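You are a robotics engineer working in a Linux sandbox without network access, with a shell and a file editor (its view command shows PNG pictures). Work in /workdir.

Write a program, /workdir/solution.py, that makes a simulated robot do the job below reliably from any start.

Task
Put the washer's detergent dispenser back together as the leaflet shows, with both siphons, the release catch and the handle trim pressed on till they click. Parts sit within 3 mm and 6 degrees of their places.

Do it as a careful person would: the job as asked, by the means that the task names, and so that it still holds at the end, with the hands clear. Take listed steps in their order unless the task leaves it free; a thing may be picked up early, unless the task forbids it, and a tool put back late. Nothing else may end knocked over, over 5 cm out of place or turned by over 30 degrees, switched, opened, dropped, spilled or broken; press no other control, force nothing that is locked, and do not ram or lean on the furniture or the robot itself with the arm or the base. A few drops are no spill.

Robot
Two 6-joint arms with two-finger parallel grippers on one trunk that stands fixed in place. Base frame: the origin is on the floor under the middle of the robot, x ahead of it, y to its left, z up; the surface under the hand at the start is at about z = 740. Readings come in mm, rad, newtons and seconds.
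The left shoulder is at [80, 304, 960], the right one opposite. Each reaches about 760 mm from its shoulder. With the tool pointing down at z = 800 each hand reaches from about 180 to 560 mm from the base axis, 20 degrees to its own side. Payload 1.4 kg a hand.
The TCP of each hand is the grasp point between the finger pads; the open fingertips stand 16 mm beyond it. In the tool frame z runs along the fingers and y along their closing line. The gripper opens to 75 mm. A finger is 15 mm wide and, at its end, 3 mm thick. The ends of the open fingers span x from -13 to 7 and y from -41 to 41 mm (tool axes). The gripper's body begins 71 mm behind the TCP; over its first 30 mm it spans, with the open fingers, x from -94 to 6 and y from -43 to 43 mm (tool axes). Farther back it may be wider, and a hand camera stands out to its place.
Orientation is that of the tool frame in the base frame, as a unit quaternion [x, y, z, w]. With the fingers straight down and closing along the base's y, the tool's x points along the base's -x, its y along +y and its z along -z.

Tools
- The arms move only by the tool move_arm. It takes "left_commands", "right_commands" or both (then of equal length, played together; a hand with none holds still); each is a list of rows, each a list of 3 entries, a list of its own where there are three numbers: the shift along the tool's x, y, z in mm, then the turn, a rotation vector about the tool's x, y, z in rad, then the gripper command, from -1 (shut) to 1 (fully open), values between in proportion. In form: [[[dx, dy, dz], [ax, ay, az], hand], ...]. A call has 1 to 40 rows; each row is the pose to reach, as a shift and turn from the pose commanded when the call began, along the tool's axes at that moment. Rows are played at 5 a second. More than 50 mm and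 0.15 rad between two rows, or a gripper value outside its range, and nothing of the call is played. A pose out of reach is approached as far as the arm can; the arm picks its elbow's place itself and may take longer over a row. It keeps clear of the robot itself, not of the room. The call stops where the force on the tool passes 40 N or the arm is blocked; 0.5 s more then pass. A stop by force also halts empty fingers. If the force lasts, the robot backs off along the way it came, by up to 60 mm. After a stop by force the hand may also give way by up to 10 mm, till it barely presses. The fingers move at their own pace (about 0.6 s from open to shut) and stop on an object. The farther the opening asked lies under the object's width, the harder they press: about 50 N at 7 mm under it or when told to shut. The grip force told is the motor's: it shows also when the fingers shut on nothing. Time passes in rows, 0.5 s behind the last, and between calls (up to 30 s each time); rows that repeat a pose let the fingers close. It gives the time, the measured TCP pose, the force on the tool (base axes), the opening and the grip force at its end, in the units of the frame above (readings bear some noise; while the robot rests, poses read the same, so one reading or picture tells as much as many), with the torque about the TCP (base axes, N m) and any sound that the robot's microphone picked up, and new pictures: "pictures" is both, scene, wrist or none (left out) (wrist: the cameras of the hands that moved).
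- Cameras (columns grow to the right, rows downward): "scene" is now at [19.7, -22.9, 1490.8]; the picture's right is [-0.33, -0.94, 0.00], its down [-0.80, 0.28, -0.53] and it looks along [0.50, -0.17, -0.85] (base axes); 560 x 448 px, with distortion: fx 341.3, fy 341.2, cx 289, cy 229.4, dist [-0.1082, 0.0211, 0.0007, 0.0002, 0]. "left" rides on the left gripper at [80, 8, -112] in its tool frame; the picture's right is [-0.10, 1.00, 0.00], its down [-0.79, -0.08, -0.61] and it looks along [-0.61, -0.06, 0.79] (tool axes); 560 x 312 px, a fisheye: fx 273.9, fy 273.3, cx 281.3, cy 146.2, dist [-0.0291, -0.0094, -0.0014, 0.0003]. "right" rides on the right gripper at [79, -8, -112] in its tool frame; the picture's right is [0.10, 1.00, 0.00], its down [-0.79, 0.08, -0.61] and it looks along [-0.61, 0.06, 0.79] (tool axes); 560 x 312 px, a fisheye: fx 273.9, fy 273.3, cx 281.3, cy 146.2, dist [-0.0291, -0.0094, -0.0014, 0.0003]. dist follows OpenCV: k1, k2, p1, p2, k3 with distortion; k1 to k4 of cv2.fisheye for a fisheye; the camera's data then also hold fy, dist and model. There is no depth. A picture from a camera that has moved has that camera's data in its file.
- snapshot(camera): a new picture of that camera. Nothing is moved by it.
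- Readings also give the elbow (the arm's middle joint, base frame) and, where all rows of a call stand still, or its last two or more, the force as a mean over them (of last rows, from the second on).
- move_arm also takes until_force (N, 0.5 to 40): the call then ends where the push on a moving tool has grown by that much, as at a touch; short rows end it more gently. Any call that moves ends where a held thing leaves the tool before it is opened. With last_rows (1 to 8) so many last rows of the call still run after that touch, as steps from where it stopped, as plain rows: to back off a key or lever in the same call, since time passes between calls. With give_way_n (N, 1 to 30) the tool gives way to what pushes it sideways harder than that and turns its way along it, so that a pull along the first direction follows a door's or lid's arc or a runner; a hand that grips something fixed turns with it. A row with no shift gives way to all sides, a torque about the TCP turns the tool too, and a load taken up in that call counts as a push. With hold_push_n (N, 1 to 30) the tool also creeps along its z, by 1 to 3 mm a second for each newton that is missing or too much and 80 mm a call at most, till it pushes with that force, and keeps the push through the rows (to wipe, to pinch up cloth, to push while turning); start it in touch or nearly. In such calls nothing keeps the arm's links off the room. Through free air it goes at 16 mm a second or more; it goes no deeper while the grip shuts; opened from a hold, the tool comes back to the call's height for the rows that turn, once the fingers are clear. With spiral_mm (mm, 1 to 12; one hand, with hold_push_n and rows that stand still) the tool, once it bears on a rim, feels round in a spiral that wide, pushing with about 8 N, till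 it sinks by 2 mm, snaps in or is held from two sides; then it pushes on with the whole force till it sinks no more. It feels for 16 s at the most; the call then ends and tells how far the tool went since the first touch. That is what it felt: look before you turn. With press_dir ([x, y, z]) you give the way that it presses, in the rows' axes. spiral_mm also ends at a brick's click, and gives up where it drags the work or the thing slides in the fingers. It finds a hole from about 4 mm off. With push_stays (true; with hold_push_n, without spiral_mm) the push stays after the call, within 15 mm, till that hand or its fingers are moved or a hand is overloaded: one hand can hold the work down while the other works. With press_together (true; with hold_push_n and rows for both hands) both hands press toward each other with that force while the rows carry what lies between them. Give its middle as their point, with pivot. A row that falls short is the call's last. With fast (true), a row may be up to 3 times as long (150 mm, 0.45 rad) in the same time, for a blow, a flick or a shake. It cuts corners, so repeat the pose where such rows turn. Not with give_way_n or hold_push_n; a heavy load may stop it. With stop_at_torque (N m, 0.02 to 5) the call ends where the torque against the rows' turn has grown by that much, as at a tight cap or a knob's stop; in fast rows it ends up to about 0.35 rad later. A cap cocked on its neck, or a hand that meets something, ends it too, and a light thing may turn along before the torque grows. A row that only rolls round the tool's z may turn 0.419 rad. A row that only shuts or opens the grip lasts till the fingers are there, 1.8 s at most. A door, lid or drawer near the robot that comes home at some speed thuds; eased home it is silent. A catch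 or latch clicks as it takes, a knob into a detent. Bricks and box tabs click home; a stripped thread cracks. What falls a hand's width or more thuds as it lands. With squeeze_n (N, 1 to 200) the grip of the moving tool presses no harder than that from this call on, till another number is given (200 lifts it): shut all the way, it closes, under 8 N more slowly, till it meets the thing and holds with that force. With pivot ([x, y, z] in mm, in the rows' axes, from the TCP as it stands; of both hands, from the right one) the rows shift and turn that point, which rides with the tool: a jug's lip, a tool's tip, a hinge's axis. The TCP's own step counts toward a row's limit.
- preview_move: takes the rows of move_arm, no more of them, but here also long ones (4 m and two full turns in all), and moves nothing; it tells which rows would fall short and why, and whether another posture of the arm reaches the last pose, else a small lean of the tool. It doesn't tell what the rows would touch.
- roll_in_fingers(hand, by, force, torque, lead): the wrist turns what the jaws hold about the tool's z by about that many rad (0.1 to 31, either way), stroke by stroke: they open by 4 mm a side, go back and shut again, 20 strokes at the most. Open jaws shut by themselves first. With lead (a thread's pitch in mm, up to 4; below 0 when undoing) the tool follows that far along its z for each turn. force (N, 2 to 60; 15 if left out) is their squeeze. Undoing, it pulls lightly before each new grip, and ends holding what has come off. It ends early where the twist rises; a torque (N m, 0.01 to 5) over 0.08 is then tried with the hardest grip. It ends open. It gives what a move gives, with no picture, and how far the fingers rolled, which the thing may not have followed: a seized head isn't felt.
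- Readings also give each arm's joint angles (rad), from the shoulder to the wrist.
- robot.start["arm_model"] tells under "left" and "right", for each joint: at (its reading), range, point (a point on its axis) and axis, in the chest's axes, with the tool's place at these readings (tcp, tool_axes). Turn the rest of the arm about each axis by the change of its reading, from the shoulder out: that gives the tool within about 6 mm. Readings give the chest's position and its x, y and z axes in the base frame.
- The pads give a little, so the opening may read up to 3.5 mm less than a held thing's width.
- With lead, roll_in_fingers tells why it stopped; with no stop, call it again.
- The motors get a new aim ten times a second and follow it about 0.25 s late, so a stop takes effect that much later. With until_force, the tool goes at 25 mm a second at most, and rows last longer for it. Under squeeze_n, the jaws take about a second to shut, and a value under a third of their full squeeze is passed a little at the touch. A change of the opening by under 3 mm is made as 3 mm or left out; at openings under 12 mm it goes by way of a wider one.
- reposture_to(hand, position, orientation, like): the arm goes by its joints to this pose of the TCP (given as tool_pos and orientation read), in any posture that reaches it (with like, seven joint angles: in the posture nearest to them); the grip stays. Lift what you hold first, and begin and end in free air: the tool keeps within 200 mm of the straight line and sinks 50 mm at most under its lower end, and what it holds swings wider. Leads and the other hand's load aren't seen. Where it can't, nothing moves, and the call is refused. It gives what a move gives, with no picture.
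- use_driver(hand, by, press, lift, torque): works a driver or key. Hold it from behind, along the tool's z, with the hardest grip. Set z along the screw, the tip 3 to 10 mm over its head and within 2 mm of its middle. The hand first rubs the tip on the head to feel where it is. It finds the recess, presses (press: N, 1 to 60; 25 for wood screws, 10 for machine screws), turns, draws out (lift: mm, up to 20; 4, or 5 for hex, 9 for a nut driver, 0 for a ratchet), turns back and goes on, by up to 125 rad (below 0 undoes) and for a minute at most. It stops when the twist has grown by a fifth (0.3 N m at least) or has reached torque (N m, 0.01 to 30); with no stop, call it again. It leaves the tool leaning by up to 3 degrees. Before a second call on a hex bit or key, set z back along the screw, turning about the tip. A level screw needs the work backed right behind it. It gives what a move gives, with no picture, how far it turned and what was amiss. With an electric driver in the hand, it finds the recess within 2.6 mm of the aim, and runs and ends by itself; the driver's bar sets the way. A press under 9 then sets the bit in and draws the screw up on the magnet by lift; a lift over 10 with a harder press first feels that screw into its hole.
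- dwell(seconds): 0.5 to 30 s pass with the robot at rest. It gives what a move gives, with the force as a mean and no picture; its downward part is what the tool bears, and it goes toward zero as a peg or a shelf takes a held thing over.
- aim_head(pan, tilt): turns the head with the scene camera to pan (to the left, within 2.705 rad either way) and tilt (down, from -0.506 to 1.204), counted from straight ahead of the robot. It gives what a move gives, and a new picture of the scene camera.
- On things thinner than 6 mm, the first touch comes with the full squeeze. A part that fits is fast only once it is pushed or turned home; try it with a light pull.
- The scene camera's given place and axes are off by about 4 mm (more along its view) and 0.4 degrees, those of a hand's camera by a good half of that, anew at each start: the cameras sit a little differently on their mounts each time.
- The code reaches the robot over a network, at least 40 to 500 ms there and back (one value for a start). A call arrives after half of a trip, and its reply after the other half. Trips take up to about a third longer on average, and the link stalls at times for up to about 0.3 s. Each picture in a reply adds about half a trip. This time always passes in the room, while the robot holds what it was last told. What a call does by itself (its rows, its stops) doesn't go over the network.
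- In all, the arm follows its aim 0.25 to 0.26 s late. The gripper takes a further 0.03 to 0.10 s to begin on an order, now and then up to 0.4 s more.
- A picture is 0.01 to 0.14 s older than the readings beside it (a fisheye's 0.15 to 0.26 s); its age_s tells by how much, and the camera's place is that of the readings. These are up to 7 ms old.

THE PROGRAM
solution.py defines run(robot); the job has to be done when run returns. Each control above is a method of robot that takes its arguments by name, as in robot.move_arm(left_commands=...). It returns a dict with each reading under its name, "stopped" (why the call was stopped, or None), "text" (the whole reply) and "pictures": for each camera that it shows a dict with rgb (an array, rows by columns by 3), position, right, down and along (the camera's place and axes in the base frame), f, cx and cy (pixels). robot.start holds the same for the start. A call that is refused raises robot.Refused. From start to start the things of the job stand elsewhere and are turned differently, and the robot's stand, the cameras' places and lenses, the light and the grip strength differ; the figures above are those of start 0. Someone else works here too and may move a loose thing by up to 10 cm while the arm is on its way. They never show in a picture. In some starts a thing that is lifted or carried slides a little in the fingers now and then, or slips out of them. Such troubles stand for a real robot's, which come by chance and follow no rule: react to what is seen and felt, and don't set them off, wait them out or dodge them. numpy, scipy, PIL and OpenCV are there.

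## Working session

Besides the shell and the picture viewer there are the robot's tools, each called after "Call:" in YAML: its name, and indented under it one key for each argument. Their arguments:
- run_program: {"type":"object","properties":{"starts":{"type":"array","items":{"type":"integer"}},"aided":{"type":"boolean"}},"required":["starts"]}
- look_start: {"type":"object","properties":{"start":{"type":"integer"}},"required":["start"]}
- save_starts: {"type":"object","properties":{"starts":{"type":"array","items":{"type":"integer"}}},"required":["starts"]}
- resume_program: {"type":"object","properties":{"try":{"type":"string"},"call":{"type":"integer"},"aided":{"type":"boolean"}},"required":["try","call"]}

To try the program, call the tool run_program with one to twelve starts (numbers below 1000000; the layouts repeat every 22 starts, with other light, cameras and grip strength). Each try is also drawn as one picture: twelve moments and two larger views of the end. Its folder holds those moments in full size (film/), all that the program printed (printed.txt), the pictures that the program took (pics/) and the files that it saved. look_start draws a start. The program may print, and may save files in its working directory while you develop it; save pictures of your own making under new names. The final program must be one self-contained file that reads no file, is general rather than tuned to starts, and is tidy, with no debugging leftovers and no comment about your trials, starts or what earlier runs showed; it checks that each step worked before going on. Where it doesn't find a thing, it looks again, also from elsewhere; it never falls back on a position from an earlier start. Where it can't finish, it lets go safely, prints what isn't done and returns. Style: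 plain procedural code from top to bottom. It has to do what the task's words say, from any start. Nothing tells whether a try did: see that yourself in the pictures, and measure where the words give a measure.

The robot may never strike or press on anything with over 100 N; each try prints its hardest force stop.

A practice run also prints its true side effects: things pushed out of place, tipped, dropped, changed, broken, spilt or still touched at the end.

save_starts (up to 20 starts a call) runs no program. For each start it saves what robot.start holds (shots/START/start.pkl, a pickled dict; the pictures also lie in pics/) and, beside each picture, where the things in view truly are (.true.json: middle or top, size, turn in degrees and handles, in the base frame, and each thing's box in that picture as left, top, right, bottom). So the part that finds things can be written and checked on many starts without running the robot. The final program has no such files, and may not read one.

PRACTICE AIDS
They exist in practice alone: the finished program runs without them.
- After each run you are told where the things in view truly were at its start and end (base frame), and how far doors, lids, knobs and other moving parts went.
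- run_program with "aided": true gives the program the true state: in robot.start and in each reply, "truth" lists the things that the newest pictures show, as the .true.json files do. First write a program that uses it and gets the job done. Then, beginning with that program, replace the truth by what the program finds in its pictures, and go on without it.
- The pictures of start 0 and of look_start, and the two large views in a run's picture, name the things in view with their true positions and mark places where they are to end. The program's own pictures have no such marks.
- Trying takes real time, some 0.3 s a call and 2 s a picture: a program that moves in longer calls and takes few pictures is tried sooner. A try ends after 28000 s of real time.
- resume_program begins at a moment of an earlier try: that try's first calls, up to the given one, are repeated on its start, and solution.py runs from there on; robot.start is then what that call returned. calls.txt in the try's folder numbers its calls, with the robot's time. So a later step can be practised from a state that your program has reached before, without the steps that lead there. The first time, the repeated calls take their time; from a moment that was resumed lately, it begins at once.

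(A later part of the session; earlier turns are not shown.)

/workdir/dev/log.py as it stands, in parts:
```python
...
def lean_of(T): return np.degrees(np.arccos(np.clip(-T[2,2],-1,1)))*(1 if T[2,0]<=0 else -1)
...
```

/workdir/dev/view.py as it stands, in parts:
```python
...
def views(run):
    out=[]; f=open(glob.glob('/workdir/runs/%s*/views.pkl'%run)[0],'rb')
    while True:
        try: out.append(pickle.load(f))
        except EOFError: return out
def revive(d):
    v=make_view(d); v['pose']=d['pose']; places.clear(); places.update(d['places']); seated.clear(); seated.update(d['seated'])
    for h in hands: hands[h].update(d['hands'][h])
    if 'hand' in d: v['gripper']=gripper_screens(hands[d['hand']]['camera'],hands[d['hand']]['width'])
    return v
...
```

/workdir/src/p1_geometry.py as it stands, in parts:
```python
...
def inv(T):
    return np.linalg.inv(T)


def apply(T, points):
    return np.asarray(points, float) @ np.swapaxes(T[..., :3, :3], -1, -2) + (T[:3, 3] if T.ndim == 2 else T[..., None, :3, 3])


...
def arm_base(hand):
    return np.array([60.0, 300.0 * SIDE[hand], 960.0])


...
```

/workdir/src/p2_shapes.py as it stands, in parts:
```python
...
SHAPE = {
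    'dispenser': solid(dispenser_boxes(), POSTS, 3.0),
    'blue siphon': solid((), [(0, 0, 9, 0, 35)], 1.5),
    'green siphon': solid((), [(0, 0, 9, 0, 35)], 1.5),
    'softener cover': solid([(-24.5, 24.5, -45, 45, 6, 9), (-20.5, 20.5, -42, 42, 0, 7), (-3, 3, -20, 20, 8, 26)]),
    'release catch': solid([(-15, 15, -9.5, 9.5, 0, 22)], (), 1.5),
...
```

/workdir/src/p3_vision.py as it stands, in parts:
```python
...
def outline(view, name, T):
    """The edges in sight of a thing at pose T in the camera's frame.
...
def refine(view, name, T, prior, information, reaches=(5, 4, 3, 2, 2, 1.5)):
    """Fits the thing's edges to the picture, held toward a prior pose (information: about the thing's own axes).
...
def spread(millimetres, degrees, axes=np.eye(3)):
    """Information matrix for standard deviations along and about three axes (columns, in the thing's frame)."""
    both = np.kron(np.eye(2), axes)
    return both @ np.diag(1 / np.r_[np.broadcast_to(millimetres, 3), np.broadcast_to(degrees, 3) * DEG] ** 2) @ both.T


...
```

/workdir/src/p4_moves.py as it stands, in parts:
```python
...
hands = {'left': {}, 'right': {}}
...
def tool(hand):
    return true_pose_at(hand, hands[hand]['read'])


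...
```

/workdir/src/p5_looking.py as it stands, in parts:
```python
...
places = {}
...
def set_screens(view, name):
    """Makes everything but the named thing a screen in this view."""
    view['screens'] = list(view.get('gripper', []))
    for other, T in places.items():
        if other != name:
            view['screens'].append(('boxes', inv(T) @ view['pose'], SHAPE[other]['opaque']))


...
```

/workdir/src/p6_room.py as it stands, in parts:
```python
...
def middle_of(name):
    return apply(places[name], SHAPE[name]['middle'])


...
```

View /workdir/tmp/v.png

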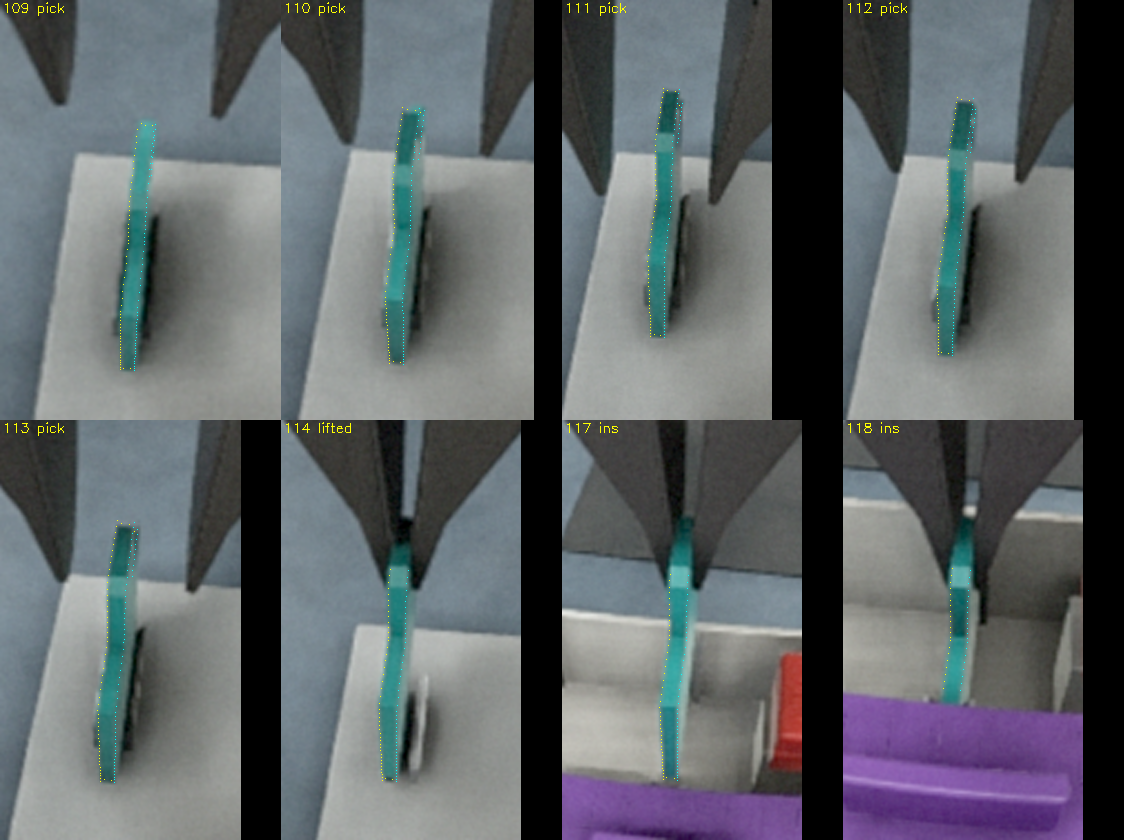

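```bash
cd /workdir; cat > tmp/t1.py <<'E'
import sys; A=sys.argv; __name__='x'; exec(open('/workdir/dev/view.py').read())
V=views('018')
for i in list(range(108,120))+list(range(120,133)):
    v=revive(V[i]); h=v['hand']; n='gel flap' if i<120 else 'bleach baffle'
    tr=[t for t in V[i]['truth'] if t['name']==n]
    T=places[n]; m=middle_of(n)
    set_screens(v,n); Tc=inv(v['pose'])@T
    T2,fit,told=refine(v,n,Tc,Tc,spread((20,20,20),(0.7,0.7,5)),(3,2,2,1.5,1.5))
    sd=np.sqrt(np.diag(inv(told+spread((20,20,20),(0.7,0.7,5)))))[:3]
    print(i,v['tag'],h,'tool',tool(h)[:3,3],'aim-read',(hands[h]['aim']-hands[h]['read'])[:3,3],'est',m,'free',apply(v['pose']@T2,SHAPE[n]['middle'])-m,'sd',sd,tr[0]['centre'] if tr else None, 'disp',places['dispenser'][:3,3])
E
python tmp/t1.py
```

```text
108 inspect left tool [451.77  37.2  842.1 ] aim-read [-7.99 -1.38 -5.42] est [454.95  28.   776.68] free [-0.38  0.06  0.53] sd [0.22 0.4  0.64] [455.0, 29.0, 779.0] disp [ 310.57 -204.49  740.  ]
109 pick right tool [456.11  26.32 858.68] aim-read [-1.01  0.67 -0.84] est [455.91  34.65 778.  ] free [ 0.71 -2.34  4.57] sd [1.3  0.58 2.44] [455.0, 29.0, 779.0] disp [ 310.57 -204.49  740.  ]
110 pick right tool [457.78  34.29 826.33] aim-read [-1.39  0.96 -0.26] est [455.13  34.15 777.91] free [ 0.04 -0.48 -0.56] sd [0.95 0.47 1.69] [455.0, 29.0, 779.0] disp [ 310.57 -204.49  740.  ]
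111 pick right tool [453.36  30.94 799.51] aim-read [1.08 3.58 8.69] est [455.2   33.81 777.97] free [ 0.34 -1.55  1.06] sd [0.73 0.45 0.96] [455.0, 29.0, 779.0] disp [ 310.57 -204.49  740.  ]
112 pick right tool [455.07  33.24 810.86] aim-read [1.   2.28 5.84] est [455.41  33.15 778.05] free [ 0.19 -1.29  0.68] sd [0.8  0.49 1.14] [455.0, 29.0, 779.0] disp [ 310.57 -204.49  740.  ]
113 pick right tool [457.46  34.06 815.04] aim-read [-0.51  0.32 -0.7 ] est [456.1   32.08 778.01] free [ 0.04 -0.96  0.04] sd [0.85 0.43 1.25] [455.0, 29.0, 779.0] disp [ 310.57 -204.49  740.  ]
114 lifted right tool [455.06  31.92 847.59] aim-read [0.32 0.92 6.71] est [454.9   30.46 810.72] free [ 1.12 -4.02  7.64] sd [1.65 0.59 3.73] [453.0, 26.0, 814.0] disp [ 310.57 -204.49  740.  ]
115 ins right tool [ 356.16 -248.33  889.69] aim-read [ 0.37 -1.61 -1.35] est [ 354.66 -248.11  852.88] free [-2.03 -0.62  5.45] sd [2.09 0.62 4.79] [351.0, -246.0, 858.0] disp [ 311.92 -204.55  740.5 ]
116 ins right tool [ 359.69 -251.18  864.48] aim-read [-0.05 -0.59 -1.14] est [ 358.48 -250.94  827.71] free [-2.03 -0.49  5.01] sd [1.95 0.56 4.41] [355.0, -249.0, 833.0] disp [ 311.21 -204.42  740.55]
117 ins right tool [ 357.79 -250.9   864.81] aim-read [-0.39 -0.09 -1.64] est [ 356.24 -250.35  828.09] free [-2.32 -0.55  5.36] sd [2.26 0.58 4.65] [353.0, -249.0, 833.0] disp [ 311.32 -204.04  740.91]
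118 ins right tool [ 359.82 -250.3   807.93] aim-read [ 0.02  0.81 -4.39] est [ 357.9  -249.69  771.1 ] free [-1.04 -0.42  3.18] sd [ 8.15  1.36 11.81] [356.0, -248.0, 777.0] disp [ 310.7  -204.38  740.23]
119 released right tool [ 356.23 -250.57  844.4 ] aim-read [1.37 0.41 3.83] est [ 359.47 -248.83  770.91] free [ 3.17  0.29 -2.03] sd [5.84 0.75 7.18] [356.0, -248.0, 777.0] disp [ 311.19 -204.03  741.13]
120 inspect right tool [478.18 -77.13 810.14] aim-read [-1.82  2.21 -2.02] est [465.44 -69.65 779.28] free [-0.58 -0.04  0.67] sd [0.19 0.5  0.5 ] [466.0, -71.0, 779.0] disp [ 311.26 -204.18  740.  ]
121 pick right tool [466.85 -70.27 857.87] aim-read [-1.38  0.66  0.06] est [465.53 -70.39 777.3 ] free [ 0.86 -2.96  7.15] sd [3.45 0.72 6.18] [466.0, -71.0, 779.0] disp [ 311.26 -204.18  740.  ]
122 pick right tool [466.99 -69.64 829.33] aim-read [-1.57  0.72 -3.42] est [465.72 -70.28 777.08] free [-0.25  1.36 -0.47] sd [3.02 0.78 4.54] [466.0, -71.0, 779.0] disp [ 311.26 -204.18  740.  ]
123 pick right tool [466.22 -69.69 807.42] aim-read [-1.23  0.67 -3.23] est [465.3  -70.42 777.1 ] free [0.01 0.66 0.71] sd [2.54 0.61 3.16] [466.0, -71.0, 779.0] disp [ 311.26 -204.18  740.  ]
124 lifted right tool [462.63 -71.23 836.76] aim-read [0.53 0.81 7.39] est [462.38 -71.64 806.47] free [ 0.34 -1.1   9.  ] sd [2.87 0.89 7.59] [463.0, -72.0, 811.0] disp [ 311.26 -204.18  740.  ]
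125 ins right tool [ 256.61 -216.15  881.26] aim-read [ 0.03 -0.12  0.52] est [ 256.25 -216.04  850.98] free [ 2.68  0.73 -1.49] sd [3.02 0.81 8.03] [256.0, -214.0, 856.0] disp [ 309.84 -204.31  740.44]
126 ins right tool [ 257.12 -216.22  859.25] aim-read [ 0.04 -0.15  0.22] est [ 256.83 -215.93  829.03] free [-1.4  -0.01  3.98] sd [2.82 0.91 7.58] [257.0, -214.0, 834.0] disp [ 309.96 -204.46  740.5 ]
127 ins right tool [ 256.47 -217.85  858.37] aim-read [-0.83  0.78  0.3 ] est [ 256.94 -217.33  828.28] free [-0.88  0.09  2.55] sd [2.81 0.84 7.44] [256.0, -216.0, 833.0] disp [ 309.74 -204.34  740.03]
128 ins right tool [ 254.24 -216.88  858.66] aim-read [-0.28  0.38 -0.38] est [ 254.68 -216.33  828.59] free [ 0.97  0.38 -0.13] sd [3.03 0.9  8.04] [254.0, -215.0, 833.0] disp [ 309.6  -204.35  740.7 ]
129 ins right tool [ 254.6  -216.91  858.76] aim-read [-0.33 -0.22 -0.56] est [ 255.16 -216.17  828.69] free [ 1.02  0.35 -0.33] sd [2.92 0.89 7.73] [254.0, -215.0, 833.0] disp [ 309.67 -204.1   740.69]
130 ins right tool [ 254.49 -217.3   858.57] aim-read [-0.24 -0.34 -0.5 ] est [ 255.08 -216.56  828.47] free [ 1.51  0.34 -1.7 ] sd [3.15 0.91 8.41] [254.0, -215.0, 833.0] disp [ 309.74 -204.32  740.63]
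131 ins right tool [ 254.91 -217.66  820.  ] aim-read [ 0.73  1.01 -0.01] est [ 255.3  -217.04  789.91] free [-1.77 -0.22  5.86] sd [3.66 0.94 6.73] [255.0, -215.0, 794.0] disp [ 309.31 -204.64  740.85]
132 released right tool [ 253.35 -218.19  861.93] aim-read [-0.19  0.67  2.47] est [ 255.53 -216.61  790.02] free [-0.86 -0.24  3.53] sd [3.56 0.78 5.72] [255.0, -215.0, 794.0] disp [ 309.8  -204.32  741.82]
```

```bash
cd /workdir; head -5 runs/018_start2/calls.txt; awk '$2>645 && $2<700' runs/018_start2/calls.txt | cut -c1-220; ls runs/018_start2/pics | head -5; ls runs/018_start2/pics | wc -l; cat tmp/g2.py
```

```text
1 2.6 s move_arm
2 5.3 s move_arm
3 6.7 s aim_head
4 34.8 s move_arm
5 43.8 s move_arm
176 645.1 s move_arm
177 646.9 s move_arm
178 648.4 s move_arm
179 650.6 s move_arm
180 652.6 s move_arm
181 654.9 s move_arm
182 656.8 s move_arm
183 663.0 s move_arm
184 664.7 s move_arm
185 667.2 s move_arm
186 672.4 s move_arm
187 674.8 s move_arm
188 676.6 s move_arm
189 680.6 s move_arm
190 687.8 s move_arm
191 689.6 s move_arm
192 691.3 s move_arm
193 693.5 s move_arm
194 695.2 s move_arm
000_left.json
000_left.png
000_right.json
000_right.png
000_scene.json
384
exec(open('/workdir/dev/off.py').read())
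from scipy.optimize import least_squares
def axes_of(h,q):
    T0=tool_for(h,q); J=[]
    for i in range(6):
        d=np.zeros(6); d[i]=1e-5; J.append(to_step(inv(T0)@tool_for(h,q+d))/1e-5)
    return np.array(J).T
def grav(h,q,m_tool=1.0):
    pts,R=arm_points(h,q); 
    def U(q):
        p,R=arm_points(h,q); T=tool_for(h,q)
        return 1.5*(p[0,2]+p[1,2])/2+1.0*(p[1,2]+p[2,2])/2+0.5*(p[2,2]+p[3,2])/2+m_tool*apply(T,np.array([-30,0,-110.]))[2]
    return np.array([(U(q+np.eye(6)[i]*1e-5)-U(q))/1e-5 for i in range(6)])*9.81e-3
for run in sys.argv[1:]:
    F=[f for f in pickle.load(open(f'tmp/fit_{run}.pkl','rb')) if f['fit']>.85 and f['tag']=='orbit']
    h=F[0]['h']; Q=[joints_for(h,f['read'])[0] for f in F]; G=np.array([grav(h,q) for q in Q])
    Qp=[np.zeros(6)]+[np.sign(b-a) for a,b in zip(Q,Q[1:])]
    for name,use in (('offsets',(0,)),('+sag',(0,1)),('+sag+sign(g)',(0,1,2)),('+dir',(0,3)),('all',(0,1,2,3))):
        def res(p,full=False):
            out=[]; P=p[:24].reshape(4,6)
            for f,q,g,dq in zip(F,Q,G,Qp):
                d=sum(P[k]*(np.ones(6),g/5,np.tanh(g/.1),dq)[k] for k in use)*DEG
                tool=tool_for(h,q+d)@to_pose(np.r_[p[24:27],p[27:30]*DEG])
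                e=to_step(inv(tool)@f['D']@to_pose(np.r_[p[30:33],p[33:36]*DEG])@inv(f['T'])@inv(f['C']))
                out.append(np.r_[e[:3],e[3:]/DEG*3])
            if full: return np.array(out)/[1,1,1,3,3,3]
            return np.r_[np.ravel(out),p[:24]/3,p[24:27]/2,p[27:30]/.3,p[30:33]/.5,p[33:36]/.5]
        s=least_squares(res,np.zeros(36)); r=res(s.x,True)
        print(run,name,len(F),'rms',r.std(0)); print('   ',*[s.x[:24].reshape(4,6)[k] for k in use],'cam',s.x[24:30])
```

```bash
cd /workdir; cat > tmp/t2.py <<'E'
import sys; A=sys.argv; __name__='x'; exec(open('/workdir/dev/view.py').read())
V=views(A[1]); TN={'dispenser':'detergent dispenser','rest':'slotted rest'}
for i,d in enumerate(V):
    if 'hand' not in d: continue
    v=revive(d); h=v['hand']; out=[]
    if v['tag'] in('ins',) and i%3: continue
    for n in ('dispenser','rest','softener cover','release catch','front panel'):
        tr=[t for t in d['truth'] if t['name']==TN.get(n,n)]
        if n not in places or not tr or np.linalg.norm(middle_of(n)-v['pose'][:3,3])>300 or n in seated or (hands[h]['load'] and hands[h]['load'][0]==n): continue
        set_screens(v,n); Tc=inv(v['pose'])@places[n]; P=spread((10,10,10),(0.7,0.7,5))
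        T2,fit,told=refine(v,n,Tc,Tc,P,(7,5,3,2,2,1.5,1.5))
        sd=np.sqrt(np.diag(inv(told+P)))[2]
        if fit>.75 and sd<1.2: out.append('%s %s(%.1f)'%(n[:7],(apply(v['pose']@T2,SHAPE[n]['middle'])-tr[0]['centre']).round(1),sd))
    T=tool(h)
    if out: print(i,v['tag'],h[0],'r%d lean %d'%(np.linalg.norm((T[:3,3]-arm_base(h))[:2]),lean_of(T)),'a-r %.0f'%(hands[h]['aim']-hands[h]['read'])[2,3],*out)
E
python tmp/t2.py 018
```

```text
1 inspect r r355 lean 15 a-r -3 dispens [-2.1 -0.5 -0.2](0.2)
2 pick l r511 lean 49 a-r -3 dispens [-2.1 -0.8  1.9](0.2)
4 inspect r r357 lean 15 a-r -3 dispens [-2.3 -0.6 -0.1](0.2)
5 pick l r512 lean 49 a-r -3 dispens [-2.2 -1.5  1.8](0.2)
7 inspect r r356 lean 15 a-r -3 dispens [-2.2 -0.9 -0.1](0.2)
8 pick l r512 lean 49 a-r -4 dispens [-2.1 -1.5  1.8](0.2)
11 lifted l r514 lean 50 a-r 6 dispens [-0.3 -1.5  2.1](0.2)
14 pick r r396 lean 0 a-r -1 dispens [-0.5 -0.3 -0.9](0.1)
15 pick r r397 lean 1 a-r -2 dispens [-0.9 -0.2 -0.6](0.1) release [ 2.1 -1.9 -2.3](1.2)
16 pick r r398 lean 1 a-r -3 dispens [-1.3 -0.4 -0.6](0.1)
17 pick r r394 lean 0 a-r -2 dispens [-1.2 -2.2 -0.1](0.1)
18 pick r r395 lean 1 a-r -2 dispens [-1.3 -2.1 -0.4](0.1)
21 put r r274 lean 0 a-r 3 dispens [-2.9 -2.3  1.8](0.1)
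22 inspect r r379 lean -19 a-r -3 dispens [-3.  -2.1  0.2](0.3)
23 pick r r374 lean 0 a-r 3 dispens [-1.  -2.7  0.6](0.2)
24 pick r r384 lean 1 a-r -4 dispens [-1.9 -3.9  0.6](0.3)
25 pick r r378 lean 0 a-r -3 dispens [-1.8 -4.2  0.1](0.3)
26 pick r r377 lean 0 a-r -2 dispens [-2.1 -3.8  0.7](0.2)
27 pick r r376 lean 0 a-r -2 dispens [-1.7 -3.9  1. ](0.2)
28 lifted r r373 lean 0 a-r 4 dispens [-1.8 -4.7  1.7](0.2)
30 ins r r245 lean 0 a-r -2 dispens [-2.8 -4.3  1.6](0.2)
33 ins r r245 lean 0 a-r -2 dispens [-2.2 -4.3  1.6](0.1)
36 ins r r245 lean 1 a-r 0 dispens [-2.7 -4.   1.9](0.2)
39 ins r r245 lean 0 a-r -1 dispens [-2.7 -3.9  1.8](0.2)
40 released r r241 lean 1 a-r 3 dispens [-2.6 -3.   1.9](0.2)
62 inspect r r329 lean -15 a-r -1 dispens [-2.1 -2.5  0.2](0.8)
63 pick r r308 lean 0 a-r 1 dispens [-0.8 -1.2  0.5](0.6)
64 pick r r315 lean 1 a-r -2 dispens [-1.  -3.   0.3](0.7)
65 pick r r310 lean 0 a-r -1 dispens [-2.3 -4.8 -0.3](0.4)
66 pick r r308 lean 0 a-r -2 dispens [-1.1 -3.4  0.6](0.4)
67 lifted r r303 lean 0 a-r 4 dispens [-1.4 -3.4  0.9](0.5)
69 ins r r200 lean 0 a-r 0 dispens [-2.3 -1.5  1.4](0.2)
72 ins r r202 lean -31 a-r 0 dispens [-3.5 -0.1  3.4](0.2)
75 ins r r196 lean -31 a-r 0 dispens [-3.  -0.1  3.4](0.2)
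78 ins r r196 lean -31 a-r -1 dispens [-2.7 -0.4  3.2](0.2)
79 released r r195 lean -30 a-r 1 dispens [-3.2  0.9  2.5](0.3)
80 inspect r r347 lean -14 a-r -1 softene [-1.1 -1.2 -1.8](0.5)
81 pick r r330 lean 0 a-r 1 dispens [-0.8 -1.1  0. ](0.3) softene [ 1.1 -1.4 -1.7](0.6)
82 pick r r337 lean 0 a-r -2 dispens [-1.8 -1.2 -0.6](0.8) softene [ 0.7 -1.4 -2.1](0.5) release [ 3.5 -1.5 -3.7](0.9)
83 pick r r335 lean 0 a-r -1 dispens [-1.8 -1.7 -0.1](1.0) softene [ 0.4 -1.9 -1.9](0.4) release [ 3.4 -2.4 -3.8](1.2)
84 pick r r333 lean 0 a-r -1 dispens [-1.3 -2.  -0. ](0.9) softene [ 0.  -2.7 -1.4](0.4) release [ 2.9 -3.3 -3.5](1.1)
85 pick r r333 lean 0 a-r -1 dispens [-1.3 -2.2 -0.1](0.9) softene [-0.  -2.8 -1.3](0.4)
86 lifted r r329 lean 0 a-r 4 dispens [-1.  -2.   0.8](0.4) release [ 1.8 -3.  -3.1](1.0)
87 ins r r242 lean 0 a-r -1 dispens [-0.8 -0.5  0.8](0.2)
90 ins r r243 lean 0 a-r -1 dispens [-0.6 -1.3  0.8](0.2)
93 released r r240 lean -1 a-r 3 dispens [-1.3 -0.2  1.2](0.2) softene [-1.  -1.6 -0.1](0.5)
95 pick r r400 lean 0 a-r 3 release [ 2.6 -1.9 -3.1](1.1)
96 pick r r407 lean 0 a-r -3 release [ 2.8 -1.3 -3. ](0.9)
97 pick r r403 lean 0 a-r -3 release [ 2.6 -1.9 -1.6](0.6)
99 ins r r294 lean 0 a-r 2 dispens [-0.5 -0.6  0.8](0.3)
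102 ins r r295 lean 0 a-r -2 dispens [-0.5 -1.8  0.3](0.3)
105 ins r r291 lean -1 a-r -0 dispens [-0.7 -1.3  0.7](0.3)
107 released r r290 lean 0 a-r 3 dispens [-0.5 -1.4  1. ](0.3) release [ 1.6 -1.2 -1.9](1.0)
108 inspect l r471 lean 15 a-r -5 rest [ 2.5 -0.4 -5.1](0.4)
109 pick r r513 lean 9 a-r -1 rest [ 1.1  5.4 -0.1](0.7) front p [-7.9  2.7 -1.3](0.8)
110 pick r r519 lean 9 a-r -0 rest [ 0.4  5.6 -0.7](0.6) front p [-6.8  5.2 -3.2](0.7)
111 pick r r514 lean 9 a-r 9 rest [0.8 4.1 0.1](0.4) front p [-7.8  2.7  0.2](0.6)
112 pick r r516 lean 11 a-r 6 rest [1.  3.7 0.2](0.5) front p [-6.6  3.2 -0.8](0.6)
113 pick r r519 lean 10 a-r -1 rest [ 1.4  2.9 -0.5](0.5) front p [-5.1  3.  -2.9](0.7)
114 lifted r r515 lean 10 a-r 7 rest [2.1 4.2 0.2](0.7) front p [-4.7  3.2 -2.4](0.9)
117 ins r r301 lean 9 a-r -2 dispens [ 0.5 -1.3  0.9](0.3)
119 released r r300 lean 9 a-r 4 dispens [ 0.3 -1.1  1.1](0.2)
120 inspect r r473 lean 15 a-r -2 rest [1.5 2.2 0.5](0.3)
121 pick r r467 lean 0 a-r 0 dispens [-0.4  0.6  0.5](0.8) rest [-0.7  1.9  0.5](0.3)
122 pick r r467 lean 0 a-r -3 dispens [-0.4  0.6 -0. ](0.7) rest [-0.6  2.3  0.5](0.3)
123 pick r r466 lean 0 a-r -3 dispens [-0.5  0.6  0.3](0.7) rest [-0.5  2.5 -0.3](0.3) front p [-8.9 -0.1 -1. ](0.4)
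124 lifted r r463 lean 0 a-r 7 dispens [-0.3  0.5  0.8](0.7) rest [-1.1  1.9  1. ](0.5)
126 ins r r214 lean 0 a-r 0 dispens [-0.8 -1.6  0.4](0.3)
129 ins r r211 lean 0 a-r -1 dispens [-1.1 -1.3  0.7](0.3)
132 released r r209 lean 0 a-r 2 dispens [-1.1 -1.5  1.9](0.2)
133 inspect l r605 lean 30 a-r -4 rest [-2.1 -3.8 -4.7](0.7) front p [ 1.  -2.7 -4.6](0.5)
136 inspect l r602 lean 29 a-r 4 front p [ 1.5 -1.9 -3.1](0.6)
144 put l r295 lean 51 a-r 2 front p [-0.9  4.9 -0.4](0.2)
145 inspect l r320 lean 0 a-r -2 front p [ 0.1  1.  -2. ](0.8)
146 pick r r442 lean 0 a-r 1 front p [-2.3  0.8  1.6](0.9)
147 pick r r444 lean 1 a-r -2 front p [-2.2  0.4  2.1](0.7)
148 pick r r441 lean 1 a-r -0 front p [-1.6 -0.2  1.7](0.5)
149 pick r r439 lean 1 a-r 1 front p [-0.8 -0.7  2.4](0.5)
150 pick r r438 lean 1 a-r 4 front p [-1.1 -1.   2.6](0.5)
153 ins r r319 lean -4 a-r 2 dispens [-1.2 -2.   0.2](0.3)
156 ins r r318 lean -4 a-r 1 dispens [-0.8 -1.9  0.6](0.3)
159 released r r313 lean -5 a-r 5 dispens [-1.6 -1.2  1.1](0.3) front p [-1.9 -1.   1. ](0.8)
168 ins r r318 lean 0 a-r -0 dispens [-0.7 -0.4  0.3](0.3)
171 ins r r317 lean 0 a-r -1 dispens [-0.4 -1.   0.4](0.3)
174 ins r r315 lean 0 a-r -11 dispens [ 0.6 -1.7  0.5](0.3)
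176 released r r313 lean 0 a-r -6 dispens [-1.1 -1.3  1.3](0.3)
```

```bash
cd /workdir; cat > tmp/t3.py <<'E'
import sys; A=sys.argv; __name__='x'; exec(open('/workdir/dev/view.py').read())
V=views(A[1]); TN={'dispenser':'detergent dispenser','rest':'slotted rest'}
last=None
for i,d in enumerate(V):
    if 'hand' not in d or not d['move']: continue
    v=revive(d); h=v['hand']; n=d['move']['name']
    if v['tag'] not in('pick','lifted','ins') or (v['tag']=='pick' and V[i+1]['tag']=='pick'): continue
    if v['tag']=='ins' and V[i-2]['tag']=='ins' and V[i-3]['tag']=='ins' and V[i-1]['tag']=='ins': continue
    tr={t['name']:t for t in d['truth']}
    e=lambda n:(middle_of(n)-tr[TN.get(n,n)]['centre']).round(1) if TN.get(n,n) in tr else None
    print(i,v['tag'],n,'tool',tool(h)[:3,3],'err',e(n),'disp',e('dispenser') if v['tag']=='ins' else '', tr[TN.get(n,n)].get('foot_top_z') if TN.get(n,n) in tr else '')
E
python tmp/t3.py 018
```

```text
Traceback (most recent call last):
  File "/workdir/tmp/t3.py", line 5, in <module>
    if 'hand' not in d or not d['move']: continue
                              ~^^^^^^^^
KeyError: 'move'
```

```bash
cd /workdir; python - <<'E'
s=open('tmp/t3.py').read()
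s=s.replace("if 'hand' not in d or not d['move']: continue","if 'hand' not in d: continue")
s=s.replace("n=d['move']['name']","L=[V[j]['hands'][h]['load'] for j in (i,min(i+1,len(V)-1)) if V[j]['hands'][h]['load']]\n    if not L: continue\n    n=L[0][0]")
open('tmp/t3.py','w').write(s)
E
python tmp/t3.py 018
```

```text
10 pick blue siphon tool [ 366.91 -115.94  756.65] err [ 9.3  2.7 -1.2] disp  [740.0, 758.0]
11 lifted blue siphon tool [ 366.71 -113.57  785.77] err [6.5 0.8 1.5] disp  [767.0, 788.0]
18 pick dispenser tool [ 453.2  -254.62  786.7 ] err [-1.3 -2.1 -0.4] disp  [740.0, 795.0]
19 lifted dispenser tool [ 449.53 -255.16  814.53] err [-1.3 -1.9  0.6] disp  [767.0, 821.0]
27 pick blue siphon tool [296.92  -7.25 767.05] err [-1.5 -3.5  0.3] disp  [740.0, 775.0]
28 lifted blue siphon tool [295.1  -10.29 801.32] err [-0.3 -3.4 -0.4] disp  [774.0, 809.0]
29 ins blue siphon tool [ 300.94 -250.4   834.65] err [-1.4 -2.9 -1.1] disp [-2.2 -3.8  1.5] [808.0, 843.0]
30 ins blue siphon tool [ 301.35 -254.06  809.52] err [-2.1 -2.6 -0.1] disp [-2.8 -4.3  1.6] [783.0, 818.0]
31 ins blue siphon tool [ 301.91 -252.85  810.68] err [-1.5 -2.4 -1. ] disp [-2.3 -4.   1.5] [784.0, 819.0]
46 pick green siphon tool [ 615.24 -557.5   757.82] err [10.  -5.3 -1.8] disp  [740.0, 758.0]
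47 lifted green siphon tool [ 611.39 -556.19  787.93] err [11.8 -4.5 -0.8] disp  [769.0, 788.0]
55 pick green siphon tool [382.66 200.22 752.58] err [-3.6 -3.5 -4.1] disp  [740.0, 758.0]
56 lifted green siphon tool [380.35 199.63 787.25] err [-2.6 -2.2 -3.1] disp  [773.0, 793.0]
66 pick green siphon tool [253.55 -59.6  772.34] err [-0.8 -1.4 -1.8] disp  [740.0, 775.0]
67 lifted green siphon tool [250.53 -63.83 806.36] err [-1.1 -1.5 -2.6] disp  [774.0, 809.0]
68 ins green siphon tool [ 253.22 -260.    840.08] err [-0.4 -4.3 -1.8] disp [-1.2 -1.6  1.5] [808.0, 843.0]
69 ins green siphon tool [ 256.06 -259.23  817.72] err [-1.9 -4.6 -2.2] disp [-2.3 -1.5  1.4] [785.0, 820.0]
70 ins green siphon tool [ 253.82 -256.95  818.34] err [-1.1 -5.3 -1.5] disp [-2.  -1.8  1.9] [786.0, 821.0]
85 pick softener cover tool [ 379.83 -393.35  767.81] err [-0.  -2.8 -1.3] disp  [740.0, 766.0]
86 lifted softener cover tool [ 376.31 -392.68  802.2 ] err [ 0.4 -2.4 -1. ] disp  [774.0, 801.0]
87 ins softener cover tool [ 297.26 -250.47  849.5 ] err [ 0.4 -1.6 -0.7] disp [-0.8 -0.5  0.8] [820.0, 848.0]
88 ins softener cover tool [ 300.99 -252.15  826.56] err [ 0.  -2.1 -0.6] disp [-0.9 -1.3  1.1] [797.0, 824.0]
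89 ins softener cover tool [ 299.98 -253.53  825.66] err [-0.1 -2.3 -0.4] disp [-1.  -1.4  1. ] [797.0, 823.0]
97 pick release catch tool [ 431.95 -457.64  766.57] err [ 2.4 -2.  -1.3] disp  [740.0, 762.0]
98 lifted release catch tool [ 428.49 -455.86  799.53] err [ 1.9 -1.5 -1.3] disp  [773.0, 795.0]
99 ins release catch tool [ 354.17 -285.37  845.11] err [ 1.4 -1.3 -1.7] disp [-0.5 -0.6  0.8] [818.0, 841.0]
100 ins release catch tool [ 358.38 -285.34  825.97] err [ 1.  -1.3 -1.8] disp [-0.2 -0.8  0. ] [800.0, 823.0]
101 ins release catch tool [ 356.67 -286.21  823.02] err [ 1.2 -2.  -1.9] disp [-0.5 -1.7  0.3] [797.0, 819.0]
113 pick gel flap tool [457.46  34.06 815.04] err [ 1.1  3.1 -1. ] disp  [746.0, 811.0]
114 lifted gel flap tool [455.06  31.92 847.59] err [ 1.9  4.5 -3.3] disp  [781.0, 846.0]
115 ins gel flap tool [ 356.16 -248.33  889.69] err [ 3.7 -2.1 -5.1] disp [ 1.  -1.6  0.5] [825.0, 891.0]
116 ins gel flap tool [ 359.69 -251.18  864.48] err [ 3.5 -1.9 -5.3] disp [ 0.3 -1.6  0.5] [800.0, 866.0]
117 ins gel flap tool [ 357.79 -250.9   864.81] err [ 3.2 -1.3 -4.9] disp [ 0.5 -1.3  0.9] [800.0, 865.0]
123 pick bleach baffle tool [466.22 -69.69 807.42] err [-0.7  0.6 -1.9] disp  [746.0, 811.0]
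124 lifted bleach baffle tool [462.63 -71.23 836.76] err [-0.6  0.4 -4.5] disp  [778.0, 843.0]
125 ins bleach baffle tool [ 256.61 -216.15  881.26] err [ 0.2 -2.  -5. ] disp [-0.9 -1.4  0.4] [823.0, 888.0]
126 ins bleach baffle tool [ 257.12 -216.22  859.25] err [-0.2 -1.9 -5. ] disp [-0.9 -1.6  0.5] [801.0, 866.0]
127 ins bleach baffle tool [ 256.47 -217.85  858.37] err [ 0.9 -1.3 -4.7] disp [-1.1 -1.5  0. ] [800.0, 865.0]
141 pick front panel tool [641.61  82.72 791.83] err [ 0.2  8.5 -1.4] disp  [740.0, 813.0]
142 lifted front panel tool [635.41  84.67 815.24] err [-1.8  7.4 -0.6] disp  [759.0, 836.0]
150 pick front panel tool [292.93  71.83 807.78] err [-1.  -1.1  3.1] disp  [740.0, 813.0]
151 lifted front panel tool [292.23  69.55 839.97] err [-1.1 -1.5  3.3] disp  [771.0, 844.0]
152 ins front panel tool [ 308.56 -100.04  856.9 ] err [ 1.7 -1.9  3.7] disp [-0.6 -1.6  0.1] [790.0, 864.0]
153 ins front panel tool [ 309.57 -100.34  832.57] err [ 0.7 -2.3  3.3] disp [-1.1 -2.   0.2] [759.0, 846.0]
154 ins front panel tool [ 311.63 -100.62  834.32] err [ 1.6 -2.3  3. ] disp [-0.7 -1.5 -0. ] [761.0, 848.0]
165 pick handle trim tool [ 382.92 -534.01  758.22] err [ 2.1 -4.5 -1.3] disp  [740.0, 754.0]
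166 lifted handle trim tool [ 379.51 -528.98  786.66] err [ 2.9 -3.5 -1. ] disp  [767.0, 782.0]
167 ins handle trim tool [ 308.71 -101.81  863.69] err [ 1.2 -0.4 -1.9] disp [-0.6  0.4 -0. ] [845.0, 861.0]
168 ins handle trim tool [ 308.35 -100.26  838.54] err [ 0.8 -0.8 -2.1] disp [-0.6 -0.5  0.2] [820.0, 836.0]
169 ins handle trim tool [ 307.23 -101.9   839.79] err [ 1.7 -1.4 -1.9] disp [-0.2 -1.1  0.2] [821.0, 837.0]
```

```bash
cd /workdir; python dev/view.py 018 800 4 146,150,151,152:panel
```

```text
(no output)
```

View /workdir/tmp/v.png

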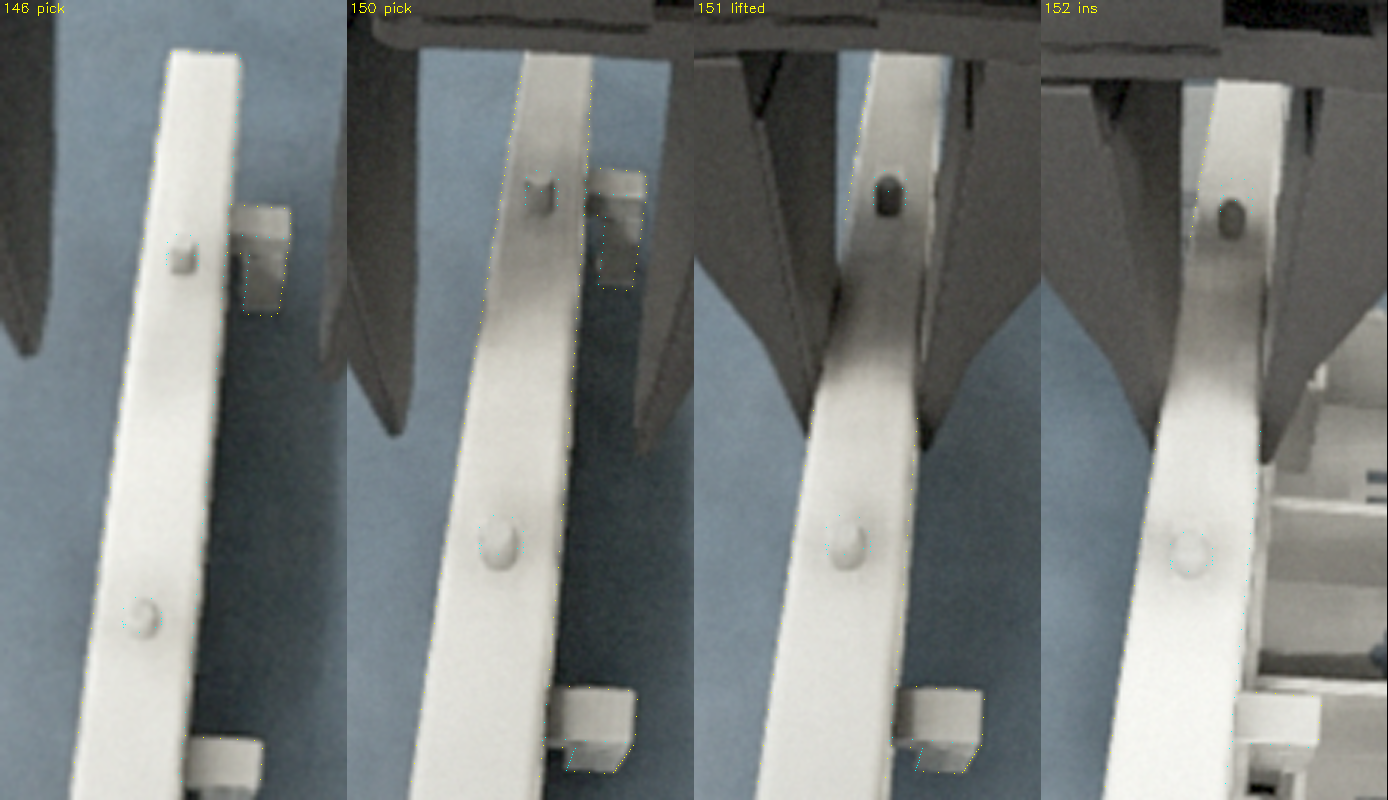

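```bash
cd /workdir; cat > tmp/t4.py <<'E'
import sys; A=sys.argv; __name__='x'; exec(open('/workdir/dev/view.py').read())
V=views('018'); ims=[]; n='front panel'
for i,d in enumerate(V):
    if 'hand' not in d or n not in d['places']: continue
    v=revive(d)
    if any(hands[h]['load'] and hands[h]['load'][0]==n for h in hands) or n in seated: continue
    Tc=inv(v['pose'])@places[n]; eye=inv(Tc)[:3,3]
    if np.linalg.norm(eye)>330: continue
    set_screens(v,n); T,fit,_=refine(v,n,Tc,Tc,spread((10,10,10),(1,1,5)),(8,6,4,3,2,2,1.5))
    print(i,v['tag'],inv(T)[:3,3],'%.2f'%fit,'%.2f'%outline(v,n,T)[4])
E
python tmp/t4.py; python dev/view.py 018 860 2 133,144,145,120:panel
```

```text
48 over [ 87.53 243.07 113.79] 0.00 0.00
49 put [ 85.61 245.6  103.17] 0.00 0.00
109 pick [-53.17 209.94 223.59] 0.99 0.78
110 pick [-47.83 206.43 191.53] 0.99 0.61
111 pick [-50.28 210.45 159.8 ] 0.98 0.54
112 pick [-50.11 210.56 172.54] 0.99 0.57
113 pick [-48.77 207.44 177.9 ] 0.99 0.58
114 lifted [-49.05 209.42 210.71] 1.00 0.64
122 pick [-128.65  221.45  212.04] 0.99 0.94
123 pick [-130.54  223.12  190.74] 1.00 0.89
133 inspect [-130.37    2.15  216.97] 0.89 0.93
134 pick [-148.05   15.13  116.19] 0.68 0.63
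135 pick [-176.65    9.94   80.34] 0.48 0.79
136 inspect [-148.85   12.38  205.2 ] 0.88 0.89
137 pick [-170.26   17.97  121.8 ] 0.65 0.70
138 pick [-161.41    8.57   84.8 ] 0.50 0.83
139 pick [-161.35    9.66   68.67] 0.45 0.78
140 pick [-163.45   12.96   66.15] 0.48 0.79
141 pick [-165.67   14.04   66.84] 0.43 0.80
144 put [-178.02    6.01  101.94] 0.86 0.83
145 inspect [ 38.89 -53.31 234.11] 0.98 0.64
146 pick [ 78.33   7.14 228.72] 0.93 0.85
147 pick [ 77.94   6.51 199.85] 0.91 0.80
148 pick [ 78.41   7.05 179.01] 0.87 0.74
149 pick [ 79.48   6.77 178.79] 0.87 0.77
150 pick [ 82.75   5.32 177.15] 0.79 0.83
159 released [ 73.63  11.31 229.79] 0.96 0.77
```

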